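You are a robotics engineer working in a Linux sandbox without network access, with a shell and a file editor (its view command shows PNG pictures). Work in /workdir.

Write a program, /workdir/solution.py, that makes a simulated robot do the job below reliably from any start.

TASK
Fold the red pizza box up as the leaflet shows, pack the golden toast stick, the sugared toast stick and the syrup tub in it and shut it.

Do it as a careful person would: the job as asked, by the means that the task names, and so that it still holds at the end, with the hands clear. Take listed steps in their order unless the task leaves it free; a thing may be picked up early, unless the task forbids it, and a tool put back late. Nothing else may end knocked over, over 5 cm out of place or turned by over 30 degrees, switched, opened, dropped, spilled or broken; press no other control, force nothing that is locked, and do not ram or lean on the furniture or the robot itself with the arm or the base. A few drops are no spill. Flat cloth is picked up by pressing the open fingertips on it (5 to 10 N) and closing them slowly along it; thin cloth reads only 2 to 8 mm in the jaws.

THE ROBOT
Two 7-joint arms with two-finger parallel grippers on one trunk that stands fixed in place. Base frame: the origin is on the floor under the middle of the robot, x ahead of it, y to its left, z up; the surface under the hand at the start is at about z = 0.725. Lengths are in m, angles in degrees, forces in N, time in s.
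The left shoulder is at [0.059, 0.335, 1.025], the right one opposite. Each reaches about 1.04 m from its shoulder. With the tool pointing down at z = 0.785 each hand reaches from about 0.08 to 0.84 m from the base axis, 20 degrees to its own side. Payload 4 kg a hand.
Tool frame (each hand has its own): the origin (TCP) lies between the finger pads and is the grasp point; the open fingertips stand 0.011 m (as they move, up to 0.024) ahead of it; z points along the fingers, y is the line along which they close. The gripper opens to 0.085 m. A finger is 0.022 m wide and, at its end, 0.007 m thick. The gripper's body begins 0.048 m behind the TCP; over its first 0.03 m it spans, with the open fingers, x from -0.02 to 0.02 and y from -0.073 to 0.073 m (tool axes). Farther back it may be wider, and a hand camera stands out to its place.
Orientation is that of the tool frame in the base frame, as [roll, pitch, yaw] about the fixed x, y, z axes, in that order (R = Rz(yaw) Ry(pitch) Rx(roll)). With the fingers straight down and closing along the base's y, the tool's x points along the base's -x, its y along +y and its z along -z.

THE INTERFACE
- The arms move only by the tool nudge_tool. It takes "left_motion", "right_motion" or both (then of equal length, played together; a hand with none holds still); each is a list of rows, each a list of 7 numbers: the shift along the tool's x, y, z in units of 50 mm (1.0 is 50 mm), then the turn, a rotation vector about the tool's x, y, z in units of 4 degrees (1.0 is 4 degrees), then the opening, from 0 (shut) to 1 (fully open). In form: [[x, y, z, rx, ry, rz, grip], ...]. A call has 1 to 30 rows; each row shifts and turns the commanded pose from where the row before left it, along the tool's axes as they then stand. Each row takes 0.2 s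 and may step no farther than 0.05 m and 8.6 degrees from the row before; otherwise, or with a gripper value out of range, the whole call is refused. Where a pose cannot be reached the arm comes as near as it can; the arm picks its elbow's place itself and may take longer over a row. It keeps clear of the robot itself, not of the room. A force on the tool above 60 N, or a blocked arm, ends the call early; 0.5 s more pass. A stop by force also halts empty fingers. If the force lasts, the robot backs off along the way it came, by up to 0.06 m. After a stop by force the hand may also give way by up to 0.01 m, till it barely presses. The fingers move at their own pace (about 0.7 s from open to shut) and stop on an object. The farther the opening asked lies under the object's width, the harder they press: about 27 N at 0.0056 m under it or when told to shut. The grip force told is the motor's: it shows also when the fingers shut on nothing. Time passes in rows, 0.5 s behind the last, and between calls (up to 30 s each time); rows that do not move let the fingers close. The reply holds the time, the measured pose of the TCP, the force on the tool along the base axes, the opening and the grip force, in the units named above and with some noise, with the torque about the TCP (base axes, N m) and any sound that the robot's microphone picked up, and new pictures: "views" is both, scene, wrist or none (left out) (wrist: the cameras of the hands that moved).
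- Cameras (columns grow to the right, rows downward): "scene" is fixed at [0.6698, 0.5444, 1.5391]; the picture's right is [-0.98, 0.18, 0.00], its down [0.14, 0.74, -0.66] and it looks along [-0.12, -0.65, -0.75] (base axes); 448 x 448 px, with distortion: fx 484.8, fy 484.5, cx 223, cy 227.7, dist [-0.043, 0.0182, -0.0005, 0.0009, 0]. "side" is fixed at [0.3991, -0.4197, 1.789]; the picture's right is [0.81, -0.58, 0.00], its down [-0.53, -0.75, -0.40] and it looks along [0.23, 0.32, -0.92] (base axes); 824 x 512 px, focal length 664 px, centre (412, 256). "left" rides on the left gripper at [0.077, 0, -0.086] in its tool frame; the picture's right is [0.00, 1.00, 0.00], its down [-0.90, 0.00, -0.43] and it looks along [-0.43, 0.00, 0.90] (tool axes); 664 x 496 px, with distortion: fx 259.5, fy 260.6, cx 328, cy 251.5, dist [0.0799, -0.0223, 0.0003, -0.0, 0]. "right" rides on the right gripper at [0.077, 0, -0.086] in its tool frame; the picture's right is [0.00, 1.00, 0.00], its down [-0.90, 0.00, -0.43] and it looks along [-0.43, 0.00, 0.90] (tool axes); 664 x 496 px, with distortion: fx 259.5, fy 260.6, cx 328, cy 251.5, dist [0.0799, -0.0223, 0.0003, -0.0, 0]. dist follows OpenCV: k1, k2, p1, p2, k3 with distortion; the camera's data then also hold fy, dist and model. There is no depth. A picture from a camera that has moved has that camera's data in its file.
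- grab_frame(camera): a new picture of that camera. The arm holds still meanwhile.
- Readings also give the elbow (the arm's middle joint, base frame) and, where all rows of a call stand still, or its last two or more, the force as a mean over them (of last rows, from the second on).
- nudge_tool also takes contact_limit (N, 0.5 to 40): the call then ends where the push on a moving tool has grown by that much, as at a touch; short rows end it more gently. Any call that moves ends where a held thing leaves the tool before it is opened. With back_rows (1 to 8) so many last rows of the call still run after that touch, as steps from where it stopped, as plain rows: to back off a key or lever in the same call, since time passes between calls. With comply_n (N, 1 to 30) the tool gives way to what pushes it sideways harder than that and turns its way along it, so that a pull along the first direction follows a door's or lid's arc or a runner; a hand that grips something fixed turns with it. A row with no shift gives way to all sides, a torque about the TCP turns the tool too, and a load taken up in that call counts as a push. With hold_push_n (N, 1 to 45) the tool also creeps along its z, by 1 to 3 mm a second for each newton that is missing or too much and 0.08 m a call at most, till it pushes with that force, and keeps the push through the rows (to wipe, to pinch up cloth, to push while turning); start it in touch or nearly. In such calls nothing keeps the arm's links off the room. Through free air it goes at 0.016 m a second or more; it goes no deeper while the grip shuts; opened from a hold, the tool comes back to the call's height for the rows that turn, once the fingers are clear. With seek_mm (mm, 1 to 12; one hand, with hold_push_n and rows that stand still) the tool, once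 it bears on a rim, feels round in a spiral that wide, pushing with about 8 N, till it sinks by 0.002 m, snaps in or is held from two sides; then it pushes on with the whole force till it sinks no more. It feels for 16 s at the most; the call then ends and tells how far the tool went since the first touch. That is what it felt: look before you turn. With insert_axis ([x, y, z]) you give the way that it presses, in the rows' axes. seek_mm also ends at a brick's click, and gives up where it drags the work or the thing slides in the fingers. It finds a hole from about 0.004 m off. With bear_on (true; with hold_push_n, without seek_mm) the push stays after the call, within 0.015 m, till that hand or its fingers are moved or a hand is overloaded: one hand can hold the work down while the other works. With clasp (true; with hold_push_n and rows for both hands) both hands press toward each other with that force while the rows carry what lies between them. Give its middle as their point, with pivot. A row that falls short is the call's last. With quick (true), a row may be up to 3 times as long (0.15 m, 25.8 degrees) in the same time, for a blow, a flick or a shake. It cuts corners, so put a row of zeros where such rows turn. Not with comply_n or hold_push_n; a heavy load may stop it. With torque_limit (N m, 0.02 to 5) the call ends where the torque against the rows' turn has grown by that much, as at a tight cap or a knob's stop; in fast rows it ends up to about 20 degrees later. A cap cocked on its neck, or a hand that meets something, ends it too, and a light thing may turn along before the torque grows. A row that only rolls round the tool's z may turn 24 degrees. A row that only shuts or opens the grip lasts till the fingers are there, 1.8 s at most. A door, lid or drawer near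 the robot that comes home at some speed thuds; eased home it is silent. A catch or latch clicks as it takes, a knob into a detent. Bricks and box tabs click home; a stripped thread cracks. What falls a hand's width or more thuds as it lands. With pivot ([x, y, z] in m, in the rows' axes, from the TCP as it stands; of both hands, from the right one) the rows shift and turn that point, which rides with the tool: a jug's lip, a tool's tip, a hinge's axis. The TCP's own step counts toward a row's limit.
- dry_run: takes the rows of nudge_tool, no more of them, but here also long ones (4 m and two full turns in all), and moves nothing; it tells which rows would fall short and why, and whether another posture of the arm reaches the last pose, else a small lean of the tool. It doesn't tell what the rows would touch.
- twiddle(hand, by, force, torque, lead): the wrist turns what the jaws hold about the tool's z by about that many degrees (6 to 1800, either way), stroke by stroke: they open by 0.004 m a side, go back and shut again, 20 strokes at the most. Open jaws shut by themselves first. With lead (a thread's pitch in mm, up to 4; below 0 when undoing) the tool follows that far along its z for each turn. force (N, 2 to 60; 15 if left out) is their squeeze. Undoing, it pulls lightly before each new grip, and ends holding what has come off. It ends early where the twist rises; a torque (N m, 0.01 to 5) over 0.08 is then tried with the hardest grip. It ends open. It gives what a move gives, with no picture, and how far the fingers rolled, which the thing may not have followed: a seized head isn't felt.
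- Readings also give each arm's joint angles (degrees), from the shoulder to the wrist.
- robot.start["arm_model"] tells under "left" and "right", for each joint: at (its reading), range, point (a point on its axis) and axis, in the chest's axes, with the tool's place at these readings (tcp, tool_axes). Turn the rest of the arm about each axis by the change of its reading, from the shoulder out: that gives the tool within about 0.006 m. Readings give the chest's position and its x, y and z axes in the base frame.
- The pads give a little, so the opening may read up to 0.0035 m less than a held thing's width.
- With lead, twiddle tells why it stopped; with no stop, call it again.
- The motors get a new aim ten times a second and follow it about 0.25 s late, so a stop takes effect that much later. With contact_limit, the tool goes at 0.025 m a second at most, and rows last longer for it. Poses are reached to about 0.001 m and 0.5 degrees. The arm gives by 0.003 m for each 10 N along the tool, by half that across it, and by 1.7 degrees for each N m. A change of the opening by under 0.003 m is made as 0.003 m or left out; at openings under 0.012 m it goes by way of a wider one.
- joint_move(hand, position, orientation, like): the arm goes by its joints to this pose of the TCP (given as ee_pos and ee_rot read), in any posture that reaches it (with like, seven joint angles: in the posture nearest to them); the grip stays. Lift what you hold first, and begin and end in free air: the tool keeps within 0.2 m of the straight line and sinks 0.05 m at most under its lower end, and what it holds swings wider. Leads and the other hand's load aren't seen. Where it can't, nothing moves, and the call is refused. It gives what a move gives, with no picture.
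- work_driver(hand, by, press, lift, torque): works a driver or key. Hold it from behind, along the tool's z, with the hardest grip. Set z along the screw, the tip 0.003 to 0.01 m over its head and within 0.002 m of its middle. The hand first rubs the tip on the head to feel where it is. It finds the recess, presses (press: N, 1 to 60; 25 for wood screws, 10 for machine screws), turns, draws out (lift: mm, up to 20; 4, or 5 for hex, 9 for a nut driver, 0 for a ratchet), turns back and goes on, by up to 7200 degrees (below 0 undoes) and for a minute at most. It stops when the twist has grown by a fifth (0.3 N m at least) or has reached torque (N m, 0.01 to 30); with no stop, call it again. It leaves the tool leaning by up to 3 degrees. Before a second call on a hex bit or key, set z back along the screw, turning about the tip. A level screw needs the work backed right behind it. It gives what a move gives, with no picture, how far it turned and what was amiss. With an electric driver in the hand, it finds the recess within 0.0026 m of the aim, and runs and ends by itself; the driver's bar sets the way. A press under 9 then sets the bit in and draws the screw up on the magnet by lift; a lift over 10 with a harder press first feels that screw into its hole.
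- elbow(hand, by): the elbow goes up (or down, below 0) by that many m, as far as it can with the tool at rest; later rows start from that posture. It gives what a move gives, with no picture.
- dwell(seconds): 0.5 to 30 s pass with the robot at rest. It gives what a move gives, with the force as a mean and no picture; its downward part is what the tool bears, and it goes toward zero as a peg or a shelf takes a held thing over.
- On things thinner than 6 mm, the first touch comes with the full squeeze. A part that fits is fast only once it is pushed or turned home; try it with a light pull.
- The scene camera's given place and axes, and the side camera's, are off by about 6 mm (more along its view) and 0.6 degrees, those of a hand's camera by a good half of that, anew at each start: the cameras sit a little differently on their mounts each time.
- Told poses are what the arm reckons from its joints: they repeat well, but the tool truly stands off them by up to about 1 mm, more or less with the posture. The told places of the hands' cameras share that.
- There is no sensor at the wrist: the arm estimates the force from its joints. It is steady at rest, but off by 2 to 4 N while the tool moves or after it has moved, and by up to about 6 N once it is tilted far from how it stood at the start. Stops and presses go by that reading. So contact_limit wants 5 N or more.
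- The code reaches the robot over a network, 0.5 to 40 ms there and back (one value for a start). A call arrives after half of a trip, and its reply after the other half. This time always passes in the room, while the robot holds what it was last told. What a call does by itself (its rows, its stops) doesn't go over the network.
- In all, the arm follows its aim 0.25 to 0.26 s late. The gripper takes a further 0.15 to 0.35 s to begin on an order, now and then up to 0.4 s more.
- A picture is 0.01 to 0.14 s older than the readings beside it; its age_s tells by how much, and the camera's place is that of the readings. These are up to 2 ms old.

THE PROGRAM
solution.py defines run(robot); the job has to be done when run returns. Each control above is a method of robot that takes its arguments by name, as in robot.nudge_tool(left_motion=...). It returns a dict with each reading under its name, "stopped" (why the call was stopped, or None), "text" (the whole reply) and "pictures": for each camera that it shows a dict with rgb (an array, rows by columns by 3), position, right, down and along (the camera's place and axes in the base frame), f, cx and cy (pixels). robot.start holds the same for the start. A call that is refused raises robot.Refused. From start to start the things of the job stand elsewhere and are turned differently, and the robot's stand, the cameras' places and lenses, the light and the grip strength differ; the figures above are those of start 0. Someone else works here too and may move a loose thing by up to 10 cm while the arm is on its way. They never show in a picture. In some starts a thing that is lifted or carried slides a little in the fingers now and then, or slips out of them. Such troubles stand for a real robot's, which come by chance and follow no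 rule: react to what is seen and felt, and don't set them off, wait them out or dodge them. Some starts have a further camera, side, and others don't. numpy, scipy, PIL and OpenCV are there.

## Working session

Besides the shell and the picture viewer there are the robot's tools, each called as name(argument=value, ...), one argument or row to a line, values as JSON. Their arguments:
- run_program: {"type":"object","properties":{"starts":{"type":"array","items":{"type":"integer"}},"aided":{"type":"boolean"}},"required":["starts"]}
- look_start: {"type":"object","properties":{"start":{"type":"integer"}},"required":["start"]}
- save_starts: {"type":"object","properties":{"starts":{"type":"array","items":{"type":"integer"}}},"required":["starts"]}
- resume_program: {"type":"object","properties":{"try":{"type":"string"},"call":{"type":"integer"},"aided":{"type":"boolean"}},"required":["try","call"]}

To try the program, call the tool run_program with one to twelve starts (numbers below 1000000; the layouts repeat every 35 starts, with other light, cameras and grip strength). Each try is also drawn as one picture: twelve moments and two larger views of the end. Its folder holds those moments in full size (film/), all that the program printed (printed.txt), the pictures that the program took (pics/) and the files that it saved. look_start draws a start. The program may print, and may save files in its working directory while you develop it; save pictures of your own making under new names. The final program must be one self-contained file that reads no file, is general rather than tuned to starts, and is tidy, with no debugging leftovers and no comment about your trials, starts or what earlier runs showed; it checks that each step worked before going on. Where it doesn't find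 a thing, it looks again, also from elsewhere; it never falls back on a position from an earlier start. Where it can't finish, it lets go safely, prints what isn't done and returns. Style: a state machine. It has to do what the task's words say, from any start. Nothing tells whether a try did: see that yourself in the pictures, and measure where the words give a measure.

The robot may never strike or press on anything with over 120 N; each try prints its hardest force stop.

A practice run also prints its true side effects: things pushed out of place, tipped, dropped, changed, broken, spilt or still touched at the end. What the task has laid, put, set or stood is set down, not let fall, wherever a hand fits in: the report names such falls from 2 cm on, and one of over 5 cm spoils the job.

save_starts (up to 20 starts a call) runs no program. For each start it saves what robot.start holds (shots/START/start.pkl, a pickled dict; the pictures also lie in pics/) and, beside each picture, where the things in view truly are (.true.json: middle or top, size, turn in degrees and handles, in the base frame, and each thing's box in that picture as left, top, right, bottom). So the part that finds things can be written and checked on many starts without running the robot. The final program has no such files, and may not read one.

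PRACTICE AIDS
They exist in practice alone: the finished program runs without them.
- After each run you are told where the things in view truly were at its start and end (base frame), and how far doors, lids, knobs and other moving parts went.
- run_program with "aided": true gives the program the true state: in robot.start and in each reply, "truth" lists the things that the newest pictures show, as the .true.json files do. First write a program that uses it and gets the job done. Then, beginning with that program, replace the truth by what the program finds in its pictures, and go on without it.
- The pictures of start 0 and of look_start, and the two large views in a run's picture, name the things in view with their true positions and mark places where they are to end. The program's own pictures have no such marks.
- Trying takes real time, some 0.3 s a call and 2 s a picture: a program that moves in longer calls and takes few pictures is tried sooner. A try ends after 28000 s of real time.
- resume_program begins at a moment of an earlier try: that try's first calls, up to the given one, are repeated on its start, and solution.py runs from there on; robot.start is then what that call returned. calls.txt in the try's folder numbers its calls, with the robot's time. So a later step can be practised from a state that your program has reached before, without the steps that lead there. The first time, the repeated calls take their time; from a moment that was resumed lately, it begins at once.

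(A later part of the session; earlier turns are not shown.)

View /workdir/tmp/a.jpg

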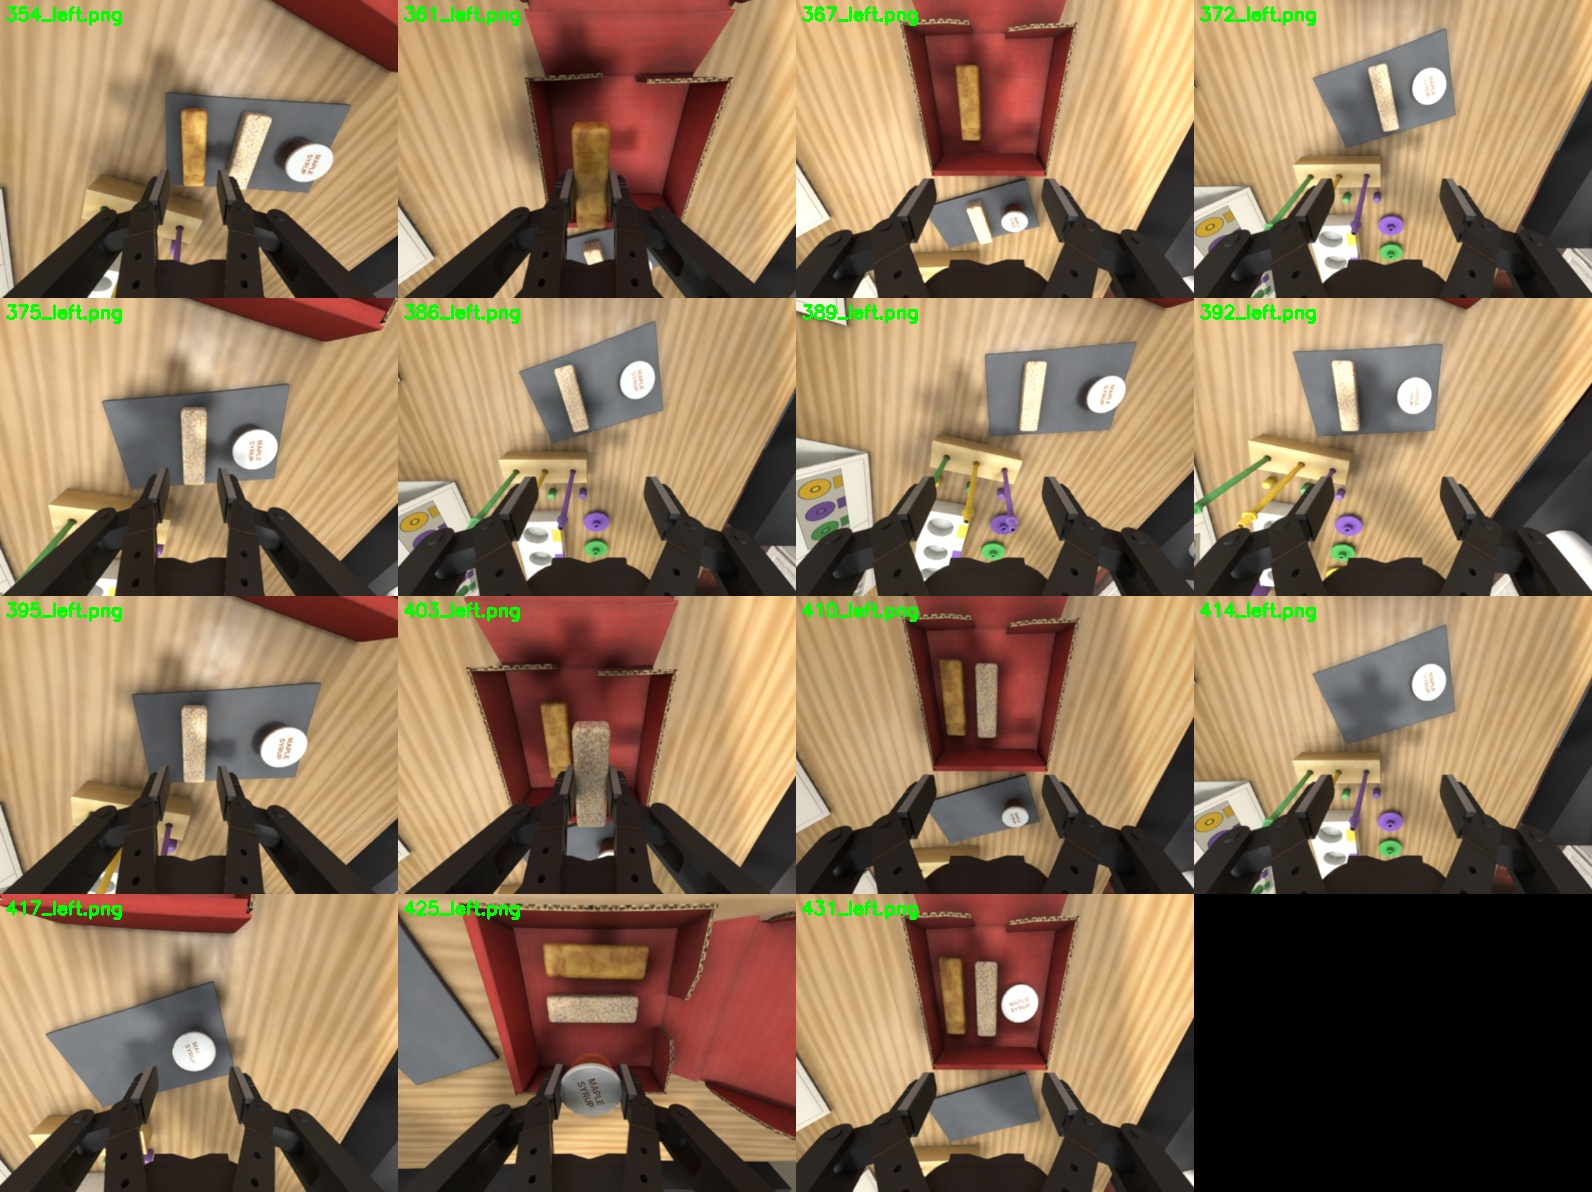

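run_program(
  starts=[106,107,108,109,110,111],
  aided=false,
)

```text
start 106: the program ran to its end; ended at 737 s after 397 calls; force stops 0; side effects: none; picture: runs/068_start106/film.png
truly, at the start (base frame, m): red pizza box middle [0.494, -0.013, 0.726], turned 50.0 degrees; golden toast stick middle [0.529, 0.235, 0.743], turned -89.0 degrees; red pizza box inside top [0.493, -0.012, 0.728], turned 50.0 degrees; sugared toast stick middle [0.589, 0.231, 0.743], turned -98.0 degrees; syrup tub middle [0.654, 0.227, 0.747], turned -93.0 degrees; purple straw middle [0.57, 0.35, 0.8], turned 0.0 degrees; yellow straw middle [0.62, 0.35, 0.8], turned 0.0 degrees; red pizza box left back ear middle [0.347, -0.023, 0.726], turned to 0.0 degrees (shut 90.0, open 0.0); red pizza box left side middle [0.429, -0.092, 0.726], turned to -0.0 degrees (shut 90.0, open 0.0); green straw middle [0.67, 0.35, 0.8], turned 0.0 degrees; red pizza box back wall middle [0.412, 0.055, 0.726], turned to -0.0 degrees (shut 90.0, open 0.0); red pizza box right lid wing middle [0.39, 0.193, 0.726], turned to 0.0 degrees (shut 90.0, open 0.0); red pizza box left lid wing middle [0.272, 0.052, 0.726], turned to 0.0 degrees (shut 90.0, open 0.0); serving slate middle [0.594, 0.231, 0.729], turned -93.0 degrees; red pizza box right back ear middle [0.477, 0.134, 0.726], turned to 0.0 degrees (shut 90.0, open 0.0); straw holder middle [0.62, 0.35, 0.741], turned 0.0 degrees
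truly, at the end (base frame, m): red pizza box middle [0.512, -0.069, 0.726], turned 177.0 degrees; golden toast stick middle [0.562, -0.072, 0.738], turned -94.0 degrees; red pizza box inside top [0.512, -0.07, 0.728], turned 177.0 degrees; sugared toast stick middle [0.518, -0.069, 0.738], turned -93.0 degrees; syrup tub middle [0.473, -0.069, 0.742], turned -6.0 degrees; red pizza box lid middle [0.511, -0.076, 0.778], turned to 92.2 degrees (shut 90.0, open 0.0); red pizza box right lid wing middle [0.442, -0.069, 0.758], turned to 96.4 degrees (shut 90.0, open 0.0); red pizza box wall top middle [0.515, 0.01, 0.778], turned to 86.2 degrees (shut 90.0, open 0.0); red pizza box right side middle [0.435, -0.065, 0.752], turned to 89.2 degrees (shut 90.0, open 0.0); purple straw middle [0.57, 0.35, 0.8], turned 0.0 degrees; red pizza box right back ear middle [0.46, -0.145, 0.752], turned to 89.4 degrees (shut 90.0, open 0.0); red pizza box lid flap middle [0.515, 0.001, 0.757], turned to 87.4 degrees (shut 90.0, open 0.0); red pizza box right front ear middle [0.468, 0.012, 0.752], turned to 89.6 degrees (shut 90.0, open 0.0); red pizza box back wall middle [0.508, -0.151, 0.752], turned to 87.6 degrees (shut 90.0, open 0.0); red pizza box inner wall middle [0.515, 0.006, 0.753], turned to 93.0 degrees (shut 90.0, open 0.0); red pizza box front wall middle [0.515, 0.013, 0.752], turned to 89.4 degrees (shut 90.0, open 0.0)
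truly, parts that move: red pizza box left back ear turns from 90 (shut) to 0 (open) degrees: 0 at the start, -23.7 to 149 on the way, 89.4 at the end; red pizza box left side turns from 90 (shut) to 0 (open) degrees: -0 at the start, -0 to 144.8 on the way, 89.5 at the end; red pizza box back wall turns from 90 (shut) to 0 (open) degrees: -0 at the start, -1.5 to 90.6 on the way, 87.6 at the end; red pizza box right lid wing turns from 90 (shut) to 0 (open) degrees: 0 at the start, 0 to 164.8 on the way, 96.4 at the end; red pizza box left lid wing turns from 90 (shut) to 0 (open) degrees: 0 at the start, 0 to 163.7 on the way, 91.2 at the end; red pizza box right back ear turns from 90 (shut) to 0 (open) degrees: 0 at the start, -20.8 to 162 on the way, 89.4 at the end; red pizza box lid turns from 90 (shut) to 0 (open) degrees: 0 at the start, -2.4 to 92.2 on the way, 92.2 at the end; red pizza box left front ear turns from 90 (shut) to 0 (open) degrees: -0 at the start, -23.8 to 150.4 on the way, 89.6 at the end
The box is folded, packed and shut.

start 107: the program ran to its end; ended at 717 s after 387 calls; force stops 0; side effects: none; picture: runs/068_start107/film.png
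truly, at the start (base frame, m): red pizza box middle [0.667, -0.121, 0.726], turned 147.0 degrees; golden toast stick middle [0.572, 0.108, 0.743], turned -68.0 degrees; red pizza box inside top [0.666, -0.123, 0.728], turned 147.0 degrees; sugared toast stick middle [0.629, 0.127, 0.743], turned -77.0 degrees; syrup tub middle [0.691, 0.147, 0.747], turned -72.0 degrees; purple straw middle [0.62, 0.3, 0.8], turned 0.0 degrees; red pizza box right back ear middle [0.523, -0.156, 0.726], turned to 0.0 degrees (shut 90.0, open 0.0); red pizza box right lid wing middle [0.474, -0.251, 0.726], turned to 0.0 degrees (shut 90.0, open 0.0); red pizza box back wall middle [0.609, -0.212, 0.726], turned to -0.0 degrees (shut 90.0, open 0.0); red pizza box lid middle [0.553, -0.297, 0.726], turned to 0.0 degrees (shut 90.0, open 0.0); yellow straw middle [0.67, 0.3, 0.8], turned 0.0 degrees; red pizza box right side middle [0.581, -0.066, 0.726], turned to -0.0 degrees (shut 90.0, open 0.0); green straw middle [0.72, 0.3, 0.8], turned 0.0 degrees; red pizza box lid flap middle [0.501, -0.379, 0.726], turned to 0.0 degrees (shut 90.0, open 0.0); serving slate middle [0.634, 0.128, 0.729], turned -72.0 degrees; red pizza box left lid wing middle [0.629, -0.35, 0.726], turned to 0.0 degrees (shut 90.0, open 0.0)
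truly, at the end (base frame, m): red pizza box middle [0.513, -0.087, 0.726], turned 178.0 degrees; golden toast stick middle [0.561, -0.092, 0.738], turned -94.0 degrees; red pizza box inside top [0.513, -0.089, 0.728], turned 178.0 degrees; sugared toast stick middle [0.518, -0.088, 0.738], turned -92.0 degrees; syrup tub middle [0.475, -0.086, 0.742], turned 15.0 degrees; red pizza box lid middle [0.513, -0.093, 0.778], turned to 91.3 degrees (shut 90.0, open 0.0); red pizza box right lid wing middle [0.443, -0.087, 0.758], turned to 95.6 degrees (shut 90.0, open 0.0); red pizza box wall top middle [0.516, -0.009, 0.778], turned to 87.8 degrees (shut 90.0, open 0.0); red pizza box right side middle [0.436, -0.084, 0.752], turned to 89.2 degrees (shut 90.0, open 0.0); red pizza box right back ear middle [0.462, -0.164, 0.752], turned to 89.5 degrees (shut 90.0, open 0.0); red pizza box lid flap middle [0.516, -0.017, 0.757], turned to 88.5 degrees (shut 90.0, open 0.0); red pizza box right front ear middle [0.469, -0.007, 0.752], turned to 89.6 degrees (shut 90.0, open 0.0); red pizza box back wall middle [0.51, -0.169, 0.752], turned to 88.4 degrees (shut 90.0, open 0.0); red pizza box inner wall middle [0.516, -0.013, 0.753], turned to 91.4 degrees (shut 90.0, open 0.0); red pizza box front wall middle [0.516, -0.005, 0.752], turned to 89.4 degrees (shut 90.0, open 0.0); red pizza box left lid wing middle [0.585, -0.093, 0.758], turned to 91.1 degrees (shut 90.0, open 0.0)
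truly, parts that move: red pizza box right back ear turns from 90 (shut) to 0 (open) degrees: 0 at the start, -22.2 to 162.5 on the way, 89.5 at the end; red pizza box right lid wing turns from 90 (shut) to 0 (open) degrees: 0 at the start, 0 to 163.6 on the way, 95.6 at the end; red pizza box back wall turns from 90 (shut) to 0 (open) degrees: -0 at the start, -1.5 to 91 on the way, 88.4 at the end; red pizza box lid turns from 90 (shut) to 0 (open) degrees: 0 at the start, -6.9 to 91.3 on the way, 91.3 at the end; red pizza box right side turns from 90 (shut) to 0 (open) degrees: -0 at the start, -0 to 144.2 on the way, 89.2 at the end; red pizza box lid flap turns from 90 (shut) to 0 (open) degrees: 0 at the start, 0 to 104.3 on the way, 88.5 at the end; red pizza box left lid wing turns from 90 (shut) to 0 (open) degrees: 0 at the start, 0 to 162.7 on the way, 91.1 at the end; red pizza box left back ear turns from 90 (shut) to 0 (open) degrees: 0 at the start, -21.2 to 148 on the way, 89.5 at the end
The box is folded, packed and shut.

start 108: the program ran to its end; ended at 744 s after 399 calls; force stops 0; side effects: box stick plain was dropped, not set down; golden toast stick was let fall 25 cm into its place; picture: runs/068_start108/film.png
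truly, at the start (base frame, m): red pizza box middle [0.534, -0.013, 0.726], turned 68.0 degrees; golden toast stick middle [0.702, 0.221, 0.743], turned 107.0 degrees; red pizza box inside top [0.533, -0.013, 0.728], turned 68.0 degrees; sugared toast stick middle [0.644, 0.208, 0.743], turned 98.0 degrees; syrup tub middle [0.58, 0.194, 0.747], turned 103.0 degrees; purple straw middle [0.62, 0.35, 0.8], turned 0.0 degrees; red pizza box left side middle [0.497, -0.108, 0.726], turned to -0.0 degrees (shut 90.0, open 0.0); yellow straw middle [0.67, 0.35, 0.8], turned 0.0 degrees; red pizza box left front ear middle [0.597, -0.148, 0.726], turned to -0.0 degrees (shut 90.0, open 0.0); green straw middle [0.72, 0.35, 0.8], turned 0.0 degrees; red pizza box left back ear middle [0.397, -0.069, 0.726], turned to 0.0 degrees (shut 90.0, open 0.0); red pizza box front wall middle [0.634, -0.053, 0.726], turned to -0.0 degrees (shut 90.0, open 0.0); purple straw cap middle [0.605, 0.42, 0.735], turned -90.0 degrees; red pizza box wall top middle [0.661, -0.063, 0.726], turned to -0.0 degrees (shut 90.0, open 0.0); straw holder middle [0.67, 0.35, 0.741], turned 0.0 degrees; red pizza box inner wall middle [0.687, -0.074, 0.726], turned to -0.0 degrees (shut 90.0, open 0.0)
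truly, at the end (base frame, m): red pizza box middle [0.512, -0.066, 0.726], turned 179.0 degrees; golden toast stick middle [0.489, 0.229, 0.735], turned 80.0 degrees; red pizza box inside top [0.512, -0.068, 0.728], turned 179.0 degrees; sugared toast stick middle [0.644, 0.208, 0.743], turned 98.0 degrees; syrup tub middle [0.58, 0.194, 0.747], turned 103.0 degrees; red pizza box lid flap middle [0.507, -0.307, 0.873], turned to 54.4 degrees (shut 90.0, open 0.0); red pizza box right lid wing middle [0.439, -0.237, 0.823], turned to 97.4 degrees (shut 90.0, open 0.0); red pizza box lid middle [0.508, -0.248, 0.805], turned to 0.3 degrees (shut 90.0, open 0.0); red pizza box left lid wing middle [0.58, -0.24, 0.823], turned to 90.7 degrees (shut 90.0, open 0.0); red pizza box right back ear middle [0.462, -0.143, 0.752], turned to 90.7 degrees (shut 90.0, open 0.0); red pizza box back wall middle [0.51, -0.168, 0.742], turned to 37.9 degrees (shut 90.0, open 0.0); purple straw middle [0.62, 0.35, 0.8], turned 0.0 degrees; red pizza box left back ear middle [0.558, -0.146, 0.752], turned to 87.0 degrees (shut 90.0, open 0.0); red pizza box right side middle [0.435, -0.065, 0.752], turned to 89.0 degrees (shut 90.0, open 0.0); red pizza box wall top middle [0.513, 0.013, 0.778], turned to 86.2 degrees (shut 90.0, open 0.0); yellow straw middle [0.67, 0.35, 0.8], turned 0.0 degrees
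truly, parts that move: red pizza box left side turns from 90 (shut) to 0 (open) degrees: -0 at the start, -0 to 145.5 on the way, 89.5 at the end; red pizza box left front ear turns from 90 (shut) to 0 (open) degrees: -0 at the start, -25.5 to 152.6 on the way, 89.6 at the end; red pizza box left back ear turns from 90 (shut) to 0 (open) degrees: 0 at the start, -25.5 to 151.9 on the way, 87 at the end; red pizza box front wall turns from 90 (shut) to 0 (open) degrees: -0 at the start, -0.2 to 90.6 on the way, 89.4 at the end; red pizza box wall top turns from 90 (shut) to 0 (open) degrees: -0 at the start, -0 to 87.5 on the way, 86.2 at the end; red pizza box inner wall turns from 90 (shut) to 0 (open) degrees: -0 at the start, -0 to 123.5 on the way, 93 at the end; red pizza box right back ear turns from 90 (shut) to 0 (open) degrees: 0 at the start, -21.8 to 158.4 on the way, 90.7 at the end; red pizza box right lid wing turns from 90 (shut) to 0 (open) degrees: 0 at the start, 0 to 166.3 on the way, 97.4 at the end
pack: the box is not to be made out
pack: the box is not to be made out
Stopped: the golden toast stick is not to be found. Not done: packing the golden toast stick, packing the sugared toast stick, packing the syrup tub, shutting the box.

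start 109: the program ran to its end; ended at 738 s after 386 calls; force stops 0; side effects: none; picture: runs/068_start109/film.png
truly, at the start (base frame, m): red pizza box middle [0.51, -0.131, 0.726], turned -143.0 degrees; golden toast stick middle [0.532, 0.176, 0.743], turned -100.0 degrees; red pizza box inside top [0.511, -0.133, 0.728], turned -143.0 degrees; sugared toast stick middle [0.59, 0.162, 0.743], turned -109.0 degrees; syrup tub middle [0.653, 0.147, 0.747], turned -104.0 degrees; purple straw middle [0.57, 0.3, 0.8], turned 0.0 degrees; yellow straw middle [0.62, 0.3, 0.8], turned 0.0 degrees; red pizza box back wall middle [0.575, -0.217, 0.726], turned to -0.0 degrees (shut 90.0, open 0.0); green straw middle [0.67, 0.3, 0.8], turned 0.0 degrees; red pizza box right side middle [0.429, -0.193, 0.726], turned to -0.0 degrees (shut 90.0, open 0.0); red pizza box right back ear middle [0.493, -0.278, 0.726], turned to 0.0 degrees (shut 90.0, open 0.0); red pizza box left side middle [0.592, -0.07, 0.726], turned to -0.0 degrees (shut 90.0, open 0.0); red pizza box left back ear middle [0.656, -0.155, 0.726], turned to 0.0 degrees (shut 90.0, open 0.0); red pizza box front wall middle [0.446, -0.046, 0.726], turned to -0.0 degrees (shut 90.0, open 0.0); straw holder middle [0.62, 0.3, 0.741], turned 0.0 degrees; red pizza box lid middle [0.636, -0.298, 0.726], turned to 0.0 degrees (shut 90.0, open 0.0)
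truly, at the end (base frame, m): red pizza box middle [0.513, -0.064, 0.726], turned 178.0 degrees; golden toast stick middle [0.561, -0.066, 0.738], turned -93.0 degrees; red pizza box inside top [0.513, -0.065, 0.728], turned 178.0 degrees; sugared toast stick middle [0.518, -0.063, 0.738], turned -92.0 degrees; syrup tub middle [0.475, -0.063, 0.742], turned -15.0 degrees; red pizza box lid middle [0.513, -0.07, 0.777], turned to 92.3 degrees (shut 90.0, open 0.0); purple straw middle [0.57, 0.3, 0.8], turned 0.0 degrees; red pizza box right lid wing middle [0.443, -0.065, 0.757], turned to 97.3 degrees (shut 90.0, open 0.0); red pizza box wall top middle [0.515, 0.015, 0.778], turned to 89.2 degrees (shut 90.0, open 0.0); red pizza box right side middle [0.436, -0.061, 0.752], turned to 89.3 degrees (shut 90.0, open 0.0); red pizza box right back ear middle [0.463, -0.141, 0.752], turned to 89.5 degrees (shut 90.0, open 0.0); red pizza box lid flap middle [0.515, 0.007, 0.755], turned to 87.6 degrees (shut 90.0, open 0.0); red pizza box right front ear middle [0.468, 0.016, 0.752], turned to 89.6 degrees (shut 90.0, open 0.0); red pizza box back wall middle [0.511, -0.146, 0.752], turned to 88.2 degrees (shut 90.0, open 0.0); red pizza box inner wall middle [0.515, 0.011, 0.752], turned to 90.0 degrees (shut 90.0, open 0.0); red pizza box front wall middle [0.515, 0.018, 0.752], turned to 89.4 degrees (shut 90.0, open 0.0)
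truly, parts that move: red pizza box back wall turns from 90 (shut) to 0 (open) degrees: -0 at the start, -1.5 to 90.6 on the way, 88.2 at the end; red pizza box right side turns from 90 (shut) to 0 (open) degrees: -0 at the start, -0 to 144.1 on the way, 89.3 at the end; red pizza box right back ear turns from 90 (shut) to 0 (open) degrees: 0 at the start, -21.8 to 163.5 on the way, 89.5 at the end; red pizza box left side turns from 90 (shut) to 0 (open) degrees: -0 at the start, -0 to 141.3 on the way, 89.3 at the end; red pizza box left back ear turns from 90 (shut) to 0 (open) degrees: 0 at the start, -13.9 to 147.2 on the way, 89.5 at the end; red pizza box front wall turns from 90 (shut) to 0 (open) degrees: -0 at the start, -0 to 90.7 on the way, 89.4 at the end; red pizza box lid turns from 90 (shut) to 0 (open) degrees: 0 at the start, -0.8 to 92.3 on the way, 92.3 at the end; red pizza box right front ear turns from 90 (shut) to 0 (open) degrees: -0 at the start, -21.9 to 153.8 on the way, 89.6 at the end
The box is folded, packed and shut.

start 110: the program ran to its end; ended at 720 s after 387 calls; force stops 0; side effects: none; picture: runs/068_start110/film.png
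truly, at the start (base frame, m): red pizza box middle [0.655, -0.326, 0.726], turned 81.0 degrees; golden toast stick middle [0.648, 0.028, 0.743], turned -83.0 degrees; red pizza box inside top [0.654, -0.325, 0.728], turned 81.0 degrees; sugared toast stick middle [0.708, 0.031, 0.743], turned -92.0 degrees; syrup tub middle [0.772, 0.034, 0.747], turned -87.0 degrees; purple straw middle [0.67, 0.2, 0.8], turned 0.0 degrees; red pizza box back wall middle [0.549, -0.31, 0.726], turned to -0.0 degrees (shut 90.0, open 0.0); red pizza box left back ear middle [0.534, -0.411, 0.726], turned to 0.0 degrees (shut 90.0, open 0.0); red pizza box lid middle [0.448, -0.294, 0.726], turned to 0.0 degrees (shut 90.0, open 0.0); red pizza box right back ear middle [0.565, -0.209, 0.726], turned to 0.0 degrees (shut 90.0, open 0.0); red pizza box left lid wing middle [0.431, -0.385, 0.726], turned to 0.0 degrees (shut 90.0, open 0.0); yellow straw middle [0.72, 0.2, 0.8], turned 0.0 degrees; red pizza box right lid wing middle [0.459, -0.203, 0.726], turned to 0.0 degrees (shut 90.0, open 0.0); red pizza box left side middle [0.64, -0.427, 0.726], turned to -0.0 degrees (shut 90.0, open 0.0); red pizza box right side middle [0.67, -0.225, 0.726], turned to -0.0 degrees (shut 90.0, open 0.0); red pizza box lid flap middle [0.352, -0.28, 0.726], turned to 0.0 degrees (shut 90.0, open 0.0)
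truly, at the end (base frame, m): red pizza box middle [0.512, -0.111, 0.726], turned 179.0 degrees; golden toast stick middle [0.561, -0.113, 0.738], turned -92.0 degrees; red pizza box inside top [0.512, -0.113, 0.728], turned 179.0 degrees; sugared toast stick middle [0.517, -0.11, 0.738], turned -91.0 degrees; syrup tub middle [0.472, -0.113, 0.742], turned 6.0 degrees; red pizza box lid middle [0.512, -0.117, 0.778], turned to 91.1 degrees (shut 90.0, open 0.0); red pizza box right lid wing middle [0.442, -0.113, 0.759], turned to 96.5 degrees (shut 90.0, open 0.0); red pizza box wall top middle [0.513, -0.032, 0.778], turned to 88.0 degrees (shut 90.0, open 0.0); red pizza box right side middle [0.435, -0.11, 0.752], turned to 89.2 degrees (shut 90.0, open 0.0); red pizza box right back ear middle [0.462, -0.189, 0.752], turned to 89.5 degrees (shut 90.0, open 0.0); red pizza box lid flap middle [0.513, -0.04, 0.758], turned to 88.7 degrees (shut 90.0, open 0.0); red pizza box right front ear middle [0.465, -0.032, 0.752], turned to 89.6 degrees (shut 90.0, open 0.0); red pizza box back wall middle [0.511, -0.193, 0.752], turned to 88.3 degrees (shut 90.0, open 0.0); red pizza box inner wall middle [0.513, -0.036, 0.753], turned to 91.2 degrees (shut 90.0, open 0.0); red pizza box front wall middle [0.513, -0.029, 0.752], turned to 89.4 degrees (shut 90.0, open 0.0); red pizza box left lid wing middle [0.584, -0.115, 0.759], turned to 89.9 degrees (shut 90.0, open 0.0)
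truly, parts that move: red pizza box back wall turns from 90 (shut) to 0 (open) degrees: -0 at the start, -1.1 to 90.5 on the way, 88.3 at the end; red pizza box left back ear turns from 90 (shut) to 0 (open) degrees: 0 at the start, -21.1 to 153 on the way, 89.5 at the end; red pizza box lid turns from 90 (shut) to 0 (open) degrees: 0 at the start, -0.4 to 91.1 on the way, 91.1 at the end; red pizza box right back ear turns from 90 (shut) to 0 (open) degrees: 0 at the start, -27.9 to 158.2 on the way, 89.5 at the end; red pizza box left lid wing turns from 90 (shut) to 0 (open) degrees: 0 at the start, 0 to 162.9 on the way, 89.9 at the end; red pizza box right lid wing turns from 90 (shut) to 0 (open) degrees: 0 at the start, 0 to 165 on the way, 96.5 at the end; red pizza box left side turns from 90 (shut) to 0 (open) degrees: -0 at the start, -0 to 143.9 on the way, 89.4 at the end; red pizza box right side turns from 90 (shut) to 0 (open) degrees: -0 at the start, -0 to 146.7 on the way, 89.2 at the end
The box is folded, packed and shut.

start 111: the program ran to its end; ended at 729 s after 387 calls; force stops 0; side effects: none; picture: runs/068_start111/film.png
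truly, at the start (base frame, m): red pizza box middle [0.552, -0.168, 0.726], turned 74.0 degrees; golden toast stick middle [0.611, 0.034, 0.743], turned -60.0 degrees; red pizza box inside top [0.55, -0.168, 0.728], turned 74.0 degrees; sugared toast stick middle [0.665, 0.06, 0.743], turned -69.0 degrees; syrup tub middle [0.723, 0.089, 0.747], turned -64.0 degrees; purple straw middle [0.62, 0.3, 0.8], turned 0.0 degrees; yellow straw middle [0.67, 0.3, 0.8], turned 0.0 degrees; green straw middle [0.72, 0.3, 0.8], turned 0.0 degrees; serving slate middle [0.669, 0.062, 0.729], turned -64.0 degrees; straw holder middle [0.67, 0.3, 0.741], turned 0.0 degrees; red pizza box right back ear middle [0.477, -0.041, 0.726], turned to 0.0 degrees (shut 90.0, open 0.0); purple straw cap middle [0.605, 0.37, 0.735], turned -90.0 degrees; red pizza box left side middle [0.523, -0.267, 0.726], turned to -0.0 degrees (shut 90.0, open 0.0); red pizza box left back ear middle [0.421, -0.237, 0.726], turned to 0.0 degrees (shut 90.0, open 0.0); red pizza box right lid wing middle [0.373, -0.022, 0.726], turned to 0.0 degrees (shut 90.0, open 0.0); red pizza box right side middle [0.58, -0.07, 0.726], turned to -0.0 degrees (shut 90.0, open 0.0)
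truly, at the end (base frame, m): red pizza box middle [0.515, -0.127, 0.726], turned 179.0 degrees; golden toast stick middle [0.563, -0.131, 0.738], turned -92.0 degrees; red pizza box inside top [0.515, -0.129, 0.728], turned 179.0 degrees; sugared toast stick middle [0.52, -0.127, 0.738], turned -91.0 degrees; syrup tub middle [0.476, -0.128, 0.742], turned 25.0 degrees; red pizza box lid middle [0.515, -0.133, 0.777], turned to 91.5 degrees (shut 90.0, open 0.0); red pizza box right lid wing middle [0.445, -0.129, 0.758], turned to 96.0 degrees (shut 90.0, open 0.0); red pizza box wall top middle [0.516, -0.049, 0.778], turned to 88.7 degrees (shut 90.0, open 0.0); red pizza box right side middle [0.438, -0.126, 0.752], turned to 89.2 degrees (shut 90.0, open 0.0); red pizza box right back ear middle [0.465, -0.205, 0.752], turned to 89.5 degrees (shut 90.0, open 0.0); red pizza box lid flap middle [0.516, -0.057, 0.756], turned to 88.5 degrees (shut 90.0, open 0.0); red pizza box right front ear middle [0.469, -0.048, 0.752], turned to 89.6 degrees (shut 90.0, open 0.0); red pizza box back wall middle [0.513, -0.21, 0.752], turned to 88.8 degrees (shut 90.0, open 0.0); red pizza box inner wall middle [0.516, -0.053, 0.752], turned to 90.5 degrees (shut 90.0, open 0.0); red pizza box front wall middle [0.516, -0.046, 0.752], turned to 89.4 degrees (shut 90.0, open 0.0); red pizza box left lid wing middle [0.586, -0.132, 0.757], turned to 91.0 degrees (shut 90.0, open 0.0)
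truly, parts that move: red pizza box right back ear turns from 90 (shut) to 0 (open) degrees: 0 at the start, -25.3 to 163.1 on the way, 89.5 at the end; red pizza box left side turns from 90 (shut) to 0 (open) degrees: -0 at the start, -0 to 144.8 on the way, 89.5 at the end; red pizza box left back ear turns from 90 (shut) to 0 (open) degrees: 0 at the start, -23.7 to 148 on the way, 89.5 at the end; red pizza box right lid wing turns from 90 (shut) to 0 (open) degrees: 0 at the start, 0 to 164 on the way, 96 at the end; red pizza box right side turns from 90 (shut) to 0 (open) degrees: -0 at the start, -0 to 145.4 on the way, 89.2 at the end; red pizza box back wall turns from 90 (shut) to 0 (open) degrees: -0 at the start, -1.4 to 90.9 on the way, 88.8 at the end; red pizza box left front ear turns from 90 (shut) to 0 (open) degrees: -0 at the start, -23.7 to 151.6 on the way, 89.6 at the end; red pizza box left lid wing turns from 90 (shut) to 0 (open) degrees: 0 at the start, 0 to 164.3 on the way, 91 at the end
The box is folded, packed and shut.
```

```bash
cd /workdir && tail -75 runs/068_start108/calls.txt | cut -c1-120 | column -c 200; ls runs/068_start108/pics/*.png | tail -18; python3 - <<'E'
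import glob, cv2, numpy as np
fs=sorted(glob.glob('runs/068_start108/pics/*.png'))[-16:]
ims=[]
for f in fs:
    im=cv2.resize(cv2.imread(f),(398,298)); cv2.putText(im,f.split('/')[-1],(5,20),0,0.6,(0,255,0),2); ims.append(im)
while len(ims)%4: ims.append(np.zeros_like(ims[0]))
cv2.imwrite('tmp/a.jpg',np.vstack([np.hstack(ims[i:i+4]) for i in range(0,len(ims),4)]))
E
```

```text
runs/068_start108/pics/345_right.png
runs/068_start108/pics/357_right.png
runs/068_start108/pics/361_left.png
runs/068_start108/pics/365_left.png
runs/068_start108/pics/372_left.png
runs/068_start108/pics/383_left.png
runs/068_start108/pics/386_left.png
runs/068_start108/pics/389_left.png
runs/068_start108/pics/392_left.png
runs/068_start108/pics/401_left.png
runs/068_start108/pics/413_left.png
runs/068_start108/pics/417_left.png
runs/068_start108/pics/421_left.png
runs/068_start108/pics/425_left.png
runs/068_start108/pics/429_left.png
runs/068_start108/pics/433_left.png
runs/068_start108/pics/438_left.png
runs/068_start108/pics/442_left.pngbash: column: command not found
```

View /workdir/tmp/a.jpg

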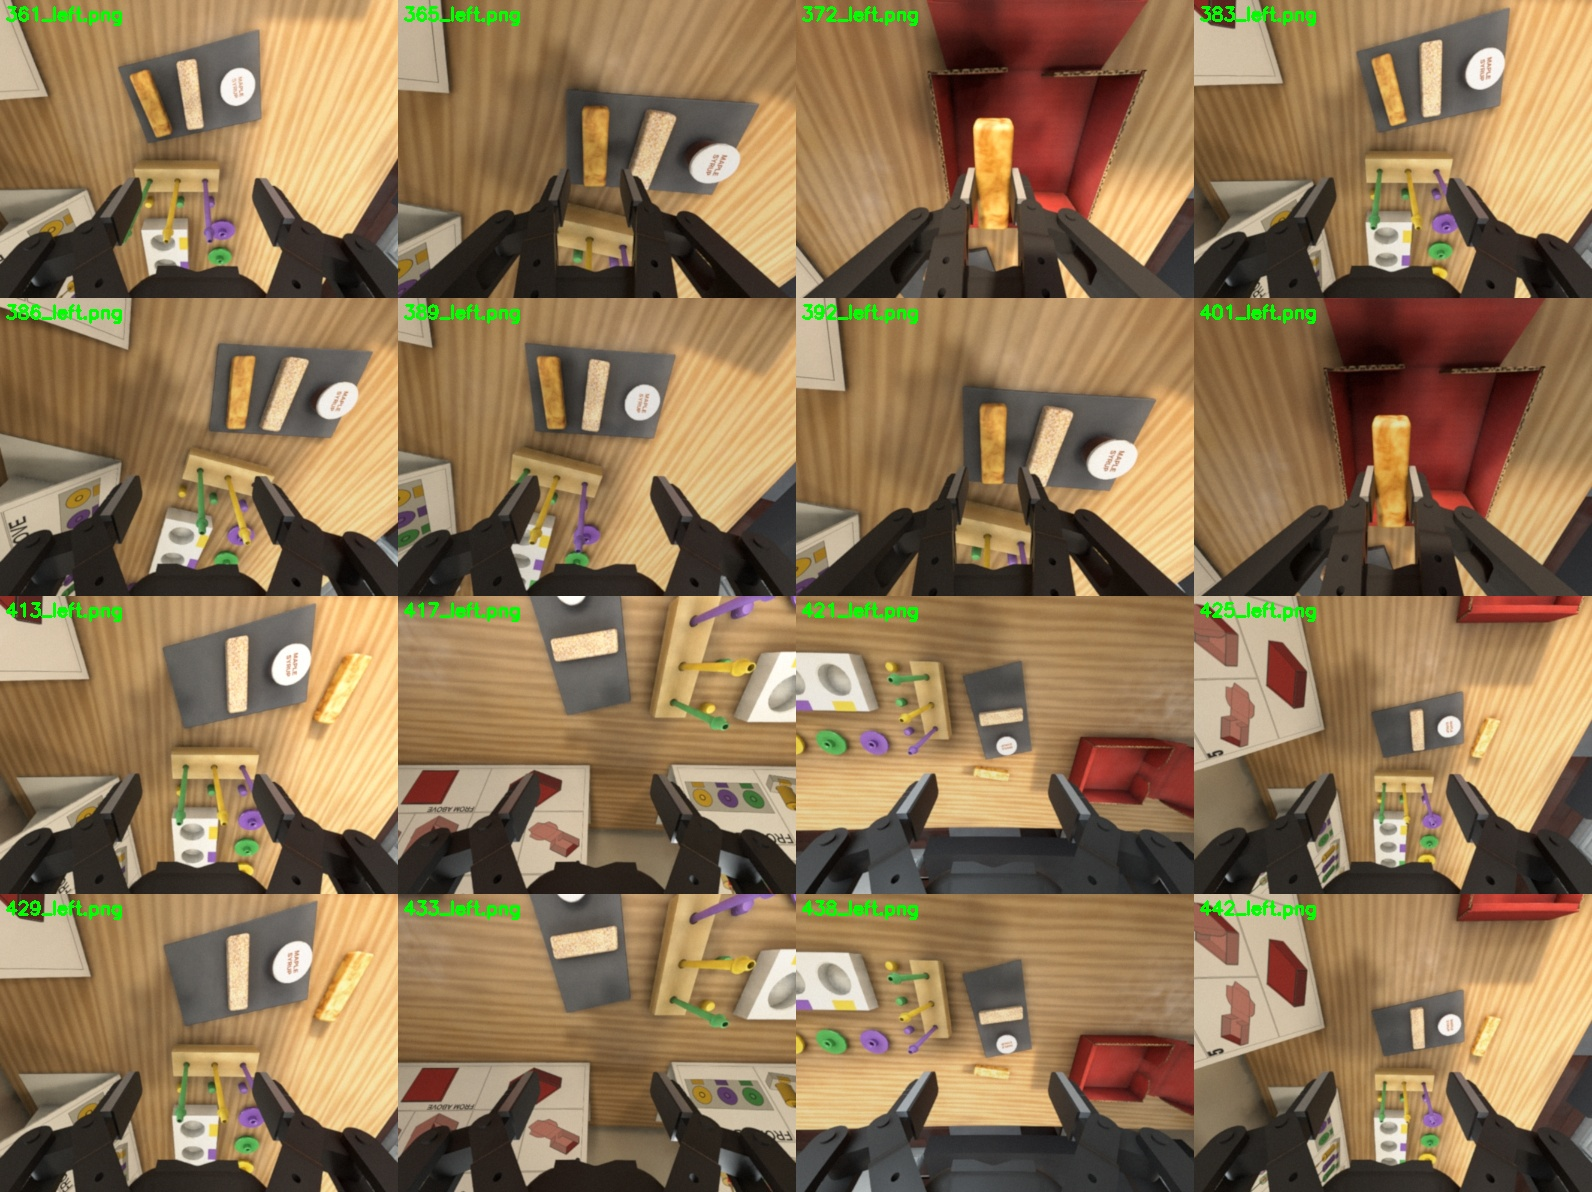

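```bash
cd /workdir && cat dev/build.py dev/shim.py; ls dev; cat runs/068_start108/pics/372_left.json; tail -72 runs/068_start108/calls.txt | paste - - - -
```

```text
#!/usr/bin/env python3
"""build.py final | build.py [stop=state] [resume=run:call]"""
import sys,glob
o=dict(a.split('=') for a in sys.argv[1:] if '=' in a)
src=''.join(open(f).read() for f in sorted(glob.glob('/workdir/src/*.py')))
if 'final' not in sys.argv:
    blob,n=None,0
    src=src.replace('        if contrast < least:','        self.contrast=contrast\n        if contrast < least:')
    if 'resume' in o:
        r,n=o['resume'].split(':'); n=int(n); blob=open(glob.glob(f'/workdir/runs/{r}*/job_{n:03d}.pkl')[0],'rb').read()
    src+=open('/workdir/dev/shim.py').read()+f"\nSTOP_AT={o.get('stop')!r}\nRESUME_N={n}\nRESUME={blob!r}\n"
if 'extra' in o: src+=open(o['extra']).read()
compile(src,'s','exec'); open('/workdir/solution.py','w').write(src)


# ======================= dev shim (not part of the final program)
import builtins, pickle, itertools, traceback, time, os
from scipy.spatial import cKDTree
np.set_printoptions(precision=1, suppress=True, linewidth=200)
_log = open('log.txt', 'w')
def print(*a):
    _log.write(' '.join(str(x) for x in a)+'\n'); _log.flush()
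def _boxes(w):
    g=w/85; t=tip_ahead(w); w=w/2; k=63+10*g
    B=[(-11,11,w,w+7,t-12,t),(-11,11,w,w+14,t-40,t-12),(-19,19,w+3,w+24,t-55,t-36),(-19,19,10,(w+24+k)/2,-45,t-50),(-19,19,10,k,-72,-42)]
    B+= [(a,b,-d,-c,e,f) for a,b,c,d,e,f in B]
    B+=[(-20,20,-38,38,-80,-48),(-40,40,-40,40,-260,-80),(-50,50,-50,50,-350,-260),(-60,-35,-23,23,-125,-85),(60,100,-20,20,-118,-82),(35,85,-46,46,-165,-128)]
    return B
_C={}
def _cl(w):
    w=round(w/8.5)*8.5
    if w not in _C:
        P=[]
        for a,b,c,d,e,f in _boxes(w):
            G=np.array(list(itertools.product(*[np.linspace(u,v,max(2,int((v-u)/8)+2)) for u,v in((a,b),(c,d),(e,f))])))
            G=G[(G[:,0]==a)|(G[:,0]==b)|(G[:,1]==c)|(G[:,1]==d)|(G[:,2]==e)|(G[:,2]==f)]
            if (a,b,c,d) in((-40,40,-40,40),(-50,50,-50,50)): G[:,:2]*=(b/np.maximum(np.hypot(G[:,0],G[:,1]),b))[:,None]
            P.append(G)
        P=np.vstack(P); _C[w]=(P,cKDTree(P))
    return _C[w]
def _gap(a,b):
    if np.linalg.norm(a.p-b.p)>300: return 99,None,None
    A,T=_cl(a.width); B,_=_cl(b.width)
    d,i=T.query((B@b.R.T+b.p-a.p)@a.R,distance_upper_bound=30); j=d.argmin()
    return (round(d[j]),A[i[j]].round(),B[j].round()) if np.isfinite(d[j]) else (30,None,None)
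_AB={'front wall':'FW','wall top':'WT','inner wall':'IW','back wall':'BW','lid':'L','flap':'LF','left side':'LS','right side':'RS','left wing':'LW','right wing':'RW','left front ear':'LFE','right front ear':'RFE','left back ear':'LBE','right back ear':'RBE'}
class _Proxy:
    def __init__(s, r, n0=0): s.r=r; s.start=r.start; s.Refused=r.Refused; s.n=n0; s.T={}; s.job=None; s.note(r.start)
    def note(s, res):
        s.fresh={}
        for t in res.get('truth') or []:
            n=t['name'].replace('red pizza box','').strip().replace('lid wing','wing').replace('lid flap','flap') or 'box'; s.T[n]=s.fresh[n]=t
    def __getattr__(s, name):
        def call(**kw):
            res=getattr(s.r,name)(**kw); s.n+=1; s.note(res); s.last=res
            extra=[l for l in res['text'].split('\n') if l and not l.startswith(('t:','left_','right_','chest','left joints','right joints','hardest','stops so'))]
            if extra and name!='grab_frame': print('   !!',s.n,extra)
            return res
        return call
    def tline(s, only=None):
        T=s.fresh; out=[]
        if 'box' in T: t=T['box']; out.append('%.0f %.0f %.0f'%(t['centre'][0]*1000,t['centre'][1]*1000,t['yaw']%360)+(' tilt %s'%t['tilt'] if t['tilt'] else ''))
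        return ' '.join(out+[f"{a}={T[n]['now']:.0f}" for n,a in _AB.items() if n in T and 'now' in T[n] and abs(T[n]['now'])>0.6])
_rows=Arms.rows_through
def _rows2(self,*a):
    path=_rows(self,*a); n=min(30,len(path)-1)
    g=min((_gap(*path[i]) for i in sorted({*range(1,n+1,3),n})),key=lambda v:v[0])
    if g[0]<11: print('   GAP',self.robot.n+1,*g)
    self._path=path[:n+1]
    return path
Arms.rows_through=_rows2
_go=Arms.go
def _go2(self,left=(),right=(),**kw):
    import sys
    fr=sys._getframe(1); names=[]
    while fr and len(names)<2:
        if fr.f_code.co_name not in('move','_go2','_view2'): names.append(fr.f_code.co_name)
        fr=fr.f_back
    try: _go(self,left,right,**kw)
    finally:
        P=self.robot; F=P.job.card.frame; o=[]
        for h,w in zip(HANDS,(left,right)):
            if len(w):
                m=self.measured(h); q=np.round(self.reading[h+'_joint angles']).astype(int); ez=self.reading[h+'_elbow'][2]
                o.append(f"{h[0]} {F.into(m.tip()).round(0)} e{((m.p-self.aim[h].p)@F.R).round(0)} F{(self.force(h)@F.R).round(0)} w{self.opening(h):.0f}/{self.squeeze(h):.0f}"+(f' ELBOW {ez} {q}' if ez<1.12 else f' Q {q}' if abs(q[6])>165 or abs(q[5])>108 or abs(q[4])>160 else ''))
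        def chain(h,pose):
            w=pose.p-309*pose.R[:,2]; e=1000*np.array(self.reading[h+'_elbow'])
            return np.linspace(e,w,16),np.linspace(w,pose.p-100*pose.R[:,2],11)
        (fl,hl),(fr_,hr)=chain('left',self.measured('left')),chain('right',self.measured('right'))
        dist=lambda A,B: np.linalg.norm(A[:,None]-B[None],axis=2).min()
        d=min(dist(fl,fr_),dist(fl,hr),dist(hl,fr_))
        if d<160: print(f'   ARM {P.n} {d:.0f}',[round(x) for x in (dist(fl,fr_),dist(fl,hr),dist(hl,fr_))],fl[0],fl[-1],fr_[0],fr_[-1])
        if names[0]!='view': print(f" [{P.n}] {self.reading['t']:.0f}s {'<'.join(names)}",' | '.join(o).replace('. ',' ').replace('.]',']'),'||',P.tline())
Arms.go=_go2
_view=Arms.view
def _view2(self,camera):
    v=_view(self,camera); P=self.robot
    v.tag=P.n; v.name=camera
    pickle.dump((dict(P.job.card.state),P.fresh,{k:m.copy() for k,m in self.mounts.items()}),open(f'view_{P.n:03d}_{camera}.pkl','wb'))
    return v
Arms.view=_view2
_measure=Card.measure
def _measure2(self,view,folds):
    t0=time.process_time(); ok=_measure(self,view,folds); T=_P.fresh; s=self.state; e=''
    if 'box' in T:
        t=T['box']; e='err %.1f %.1f %.1f'%(s['x']-t['centre'][0]*1000,s['y']-t['centre'][1]*1000,wrap(s['yaw']-t['yaw']))
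    print(f"  SEE {view.tag} {view.name} {'ok' if ok else 'BAD'} {tuple(map(int,self.agreement(view)))} at {s['x']:.0f} {s['y']:.0f} {s['yaw']%360:.1f}",e,' '.join(f"{_AB[n]}={s[n]:.0f}"+(f"({T[n]['now']:.0f})" if n in T else '') for n in folds),'%.1fs'%(time.process_time()-t0))
    return ok
Card.measure=_measure2
_fit=Card.fit
def _fit2(self,views,*a,**k):
    _fit(self,views,*a,**k)
    if k.get('mounts'): print('  CAL',[tuple(map(int,self.agreement(v))) for v in views],[m.round(1).tolist() for m in k['mounts']])
Card.fit=_fit2
_find=Food.find
def _find2(self,view,area,halves,least):
    ok=_find(self,view,area,halves,least); t=_P.fresh.get(self.name); e=''
    if ok and t: e='err %.1f %.1f %.1f z %.0f'%(*(self.frame.origin[:2]-np.array(t['centre'][:2])*1000),wrap(2*(self.frame.yaw-t['yaw']))/2,t['centre'][2]*1000-725)
    print(f"  FOOD {view.tag} {self.name} {halves} {ok} c={self.contrast:.2f} floor {self.floor}",self.frame.origin[:2] if ok else '',e)
    return ok
Food.find=_find2
def _run_states(self):
    while self.state:
        name=self.state.__name__
        print(f'== {name} @ {_P.n} t={self.arms.reading["t"]:.0f}')
        fr=lambda f: f and (*f.origin[:2],f.yaw)
        pickle.dump(dict(state=name,card=dict(self.card.state),slate=fr(self.slate),work=fr(self.work_place),turn=self.turning_place,attempts=dict(self.attempts),mounts=self.arms.mounts,clicks=self.arms.clicks,
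            aim={h:(p.p,p.bearing,p.lean,p.width) for h,p in self.arms.aim.items()},food=[(fr(f.frame),f.floor,f.packed) for f in self.food],model=_P.start['arm_model']),open(f'job_{_P.n:03d}.pkl','wb'))
        if name==STOP_AT: return
        one=self.state
        def once():
            self.next=one(); return None
        once.__name__=name
        self.next=None; self.state=once; depth=sum(self.attempts.values())
        try: self.state=one; self.state=one()
        except Snag as snag:
            print(f'SNAG {name}: {snag}'); self.attempt('getting past snags',12); self.let_go()
Job.run=_run_states
def run(robot):
    global _P
    _P=_Proxy(robot, RESUME_N)
    try:
        d=pickle.loads(RESUME) if RESUME else None
        if d: _P.start=dict(robot.start,arm_model=d['model'])
        job=_P.job=Job(_P)
        if d:
            fr=lambda t: t and Frame(*t)
            job.state=getattr(job,d['state']); job.card.state.update(d['card']); job.slate=fr(d['slate']); job.work_place=fr(d['work']); job.attempts.update(d['attempts']); job.turning_place=d['turn']
            job.arms.mounts=d['mounts']; job.arms.clicks=d['clicks']; job.arms.aim={h:Pose(*a) for h,a in d['aim'].items()}
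            for f,(a,b,c) in zip(job.food,d['food']): f.frame,f.floor,f.packed=fr(a),b,c
        try: job.run(); print('DONE' if not job.state else 'STOPPED AT', job.state and job.state.__name__)
        except (Trouble, robot.Refused) as t:
            print('TROUBLE',t); job.let_go(); print(job.undone())
    except Exception: print(traceback.format_exc())
    builtins.print(open('log.txt').read().strip().split('\n')[-1])
_gauge=Job.gauge
def _gauge2(self,food):
    r=_gauge(self,food); t=_P.fresh.get(food.name)
    print('  GAUGE',r,'floor %.0f'%food.floor,t and 'err %.1f %.1f %.1f z %.0f tilt %s'%(*(food.frame.origin[:2]-np.array(t['centre'][:2])*1000),wrap(2*(food.frame.yaw-t['yaw']))/2,t['centre'][2]*1000-725,t.get('tilt')))
    return r
Job.gauge=_gauge2
b
build.py
caltest.py
cam.py
clear.py
e1.py
e10.py
e11.py
e12.py
e13.py
e2.py
e3.py
e4.py
e5.py
e6.py
e7.py
e8.py
e9.py
errs.py
final_v1.py
fitk.py
ftest.py
gap.py
hand.py
kin.py
l
lens.py
lens2.py
lib0.py
lib1.py
lib2.py
log.sh
mk.sh
mtest.py
off.py
ops.py
prepry.py
r
s
sh
sheet.py
shim.py
show.py
sub.py
topdown.py
x_drop.py
x_slide.py
{"position": [0.5393, -0.1427, 0.9073], "right": [-0.9999, 0.016, -0.0015], "down": [0.0138, 0.9025, 0.4307], "along": [0.0083, 0.4306, -0.9025], "f": 259.5, "cx": 328.0, "cy": 251.5, "fy": 260.6, "dist": [0.0799, -0.0223, 0.0003, -0.0, 0], "model": "radial", "age_s": 0.12}328 636.2 s nudge_tool	329 637.5 s nudge_tool	330 639.2 s nudge_tool	331 640.4 s nudge_tool
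332 643.9 s joint_move	333 646.1 s joint_move	334 647.0 s nudge_tool	335 649.7 s nudge_tool
336 650.4 s nudge_tool	337 650.5 s grab_frame	338 651.6 s nudge_tool	339 652.3 s nudge_tool
340 652.4 s grab_frame	341 653.8 s nudge_tool	342 654.5 s nudge_tool	343 654.5 s grab_frame
344 656.1 s nudge_tool	345 656.8 s nudge_tool	346 656.8 s grab_frame	347 657.7 s nudge_tool
348 661.2 s nudge_tool	349 663.5 s nudge_tool	350 664.2 s nudge_tool	351 666.7 s nudge_tool
352 667.9 s nudge_tool	353 671.2 s nudge_tool	354 671.9 s nudge_tool	355 671.9 s grab_frame
356 678.7 s nudge_tool	357 679.2 s nudge_tool	358 680.5 s nudge_tool	359 682.2 s nudge_tool
360 683.4 s nudge_tool	361 686.9 s joint_move	362 688.9 s joint_move	363 689.8 s nudge_tool
364 692.5 s nudge_tool	365 693.3 s nudge_tool	366 693.3 s grab_frame	367 694.3 s nudge_tool
368 697.8 s nudge_tool	369 698.5 s nudge_tool	370 698.6 s grab_frame	371 699.6 s nudge_tool
372 705.5 s nudge_tool	373 706.2 s nudge_tool	374 706.2 s grab_frame	375 707.3 s nudge_tool
376 710.8 s nudge_tool	377 711.6 s nudge_tool	378 711.6 s grab_frame	379 712.6 s nudge_tool
380 714.6 s nudge_tool	381 715.3 s nudge_tool	382 715.3 s grab_frame	383 716.3 s nudge_tool
384 719.8 s nudge_tool	385 720.5 s nudge_tool	386 720.5 s grab_frame	387 721.6 s nudge_tool
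388 727.5 s nudge_tool	389 728.2 s nudge_tool	390 728.2 s grab_frame	391 729.3 s nudge_tool
392 732.8 s nudge_tool	393 733.5 s nudge_tool	394 733.5 s grab_frame	395 735.0 s nudge_tool
396 736.5 s nudge_tool	397 737.4 s nudge_tool	398 741.4 s joint_move	399 743.7 s joint_move
```

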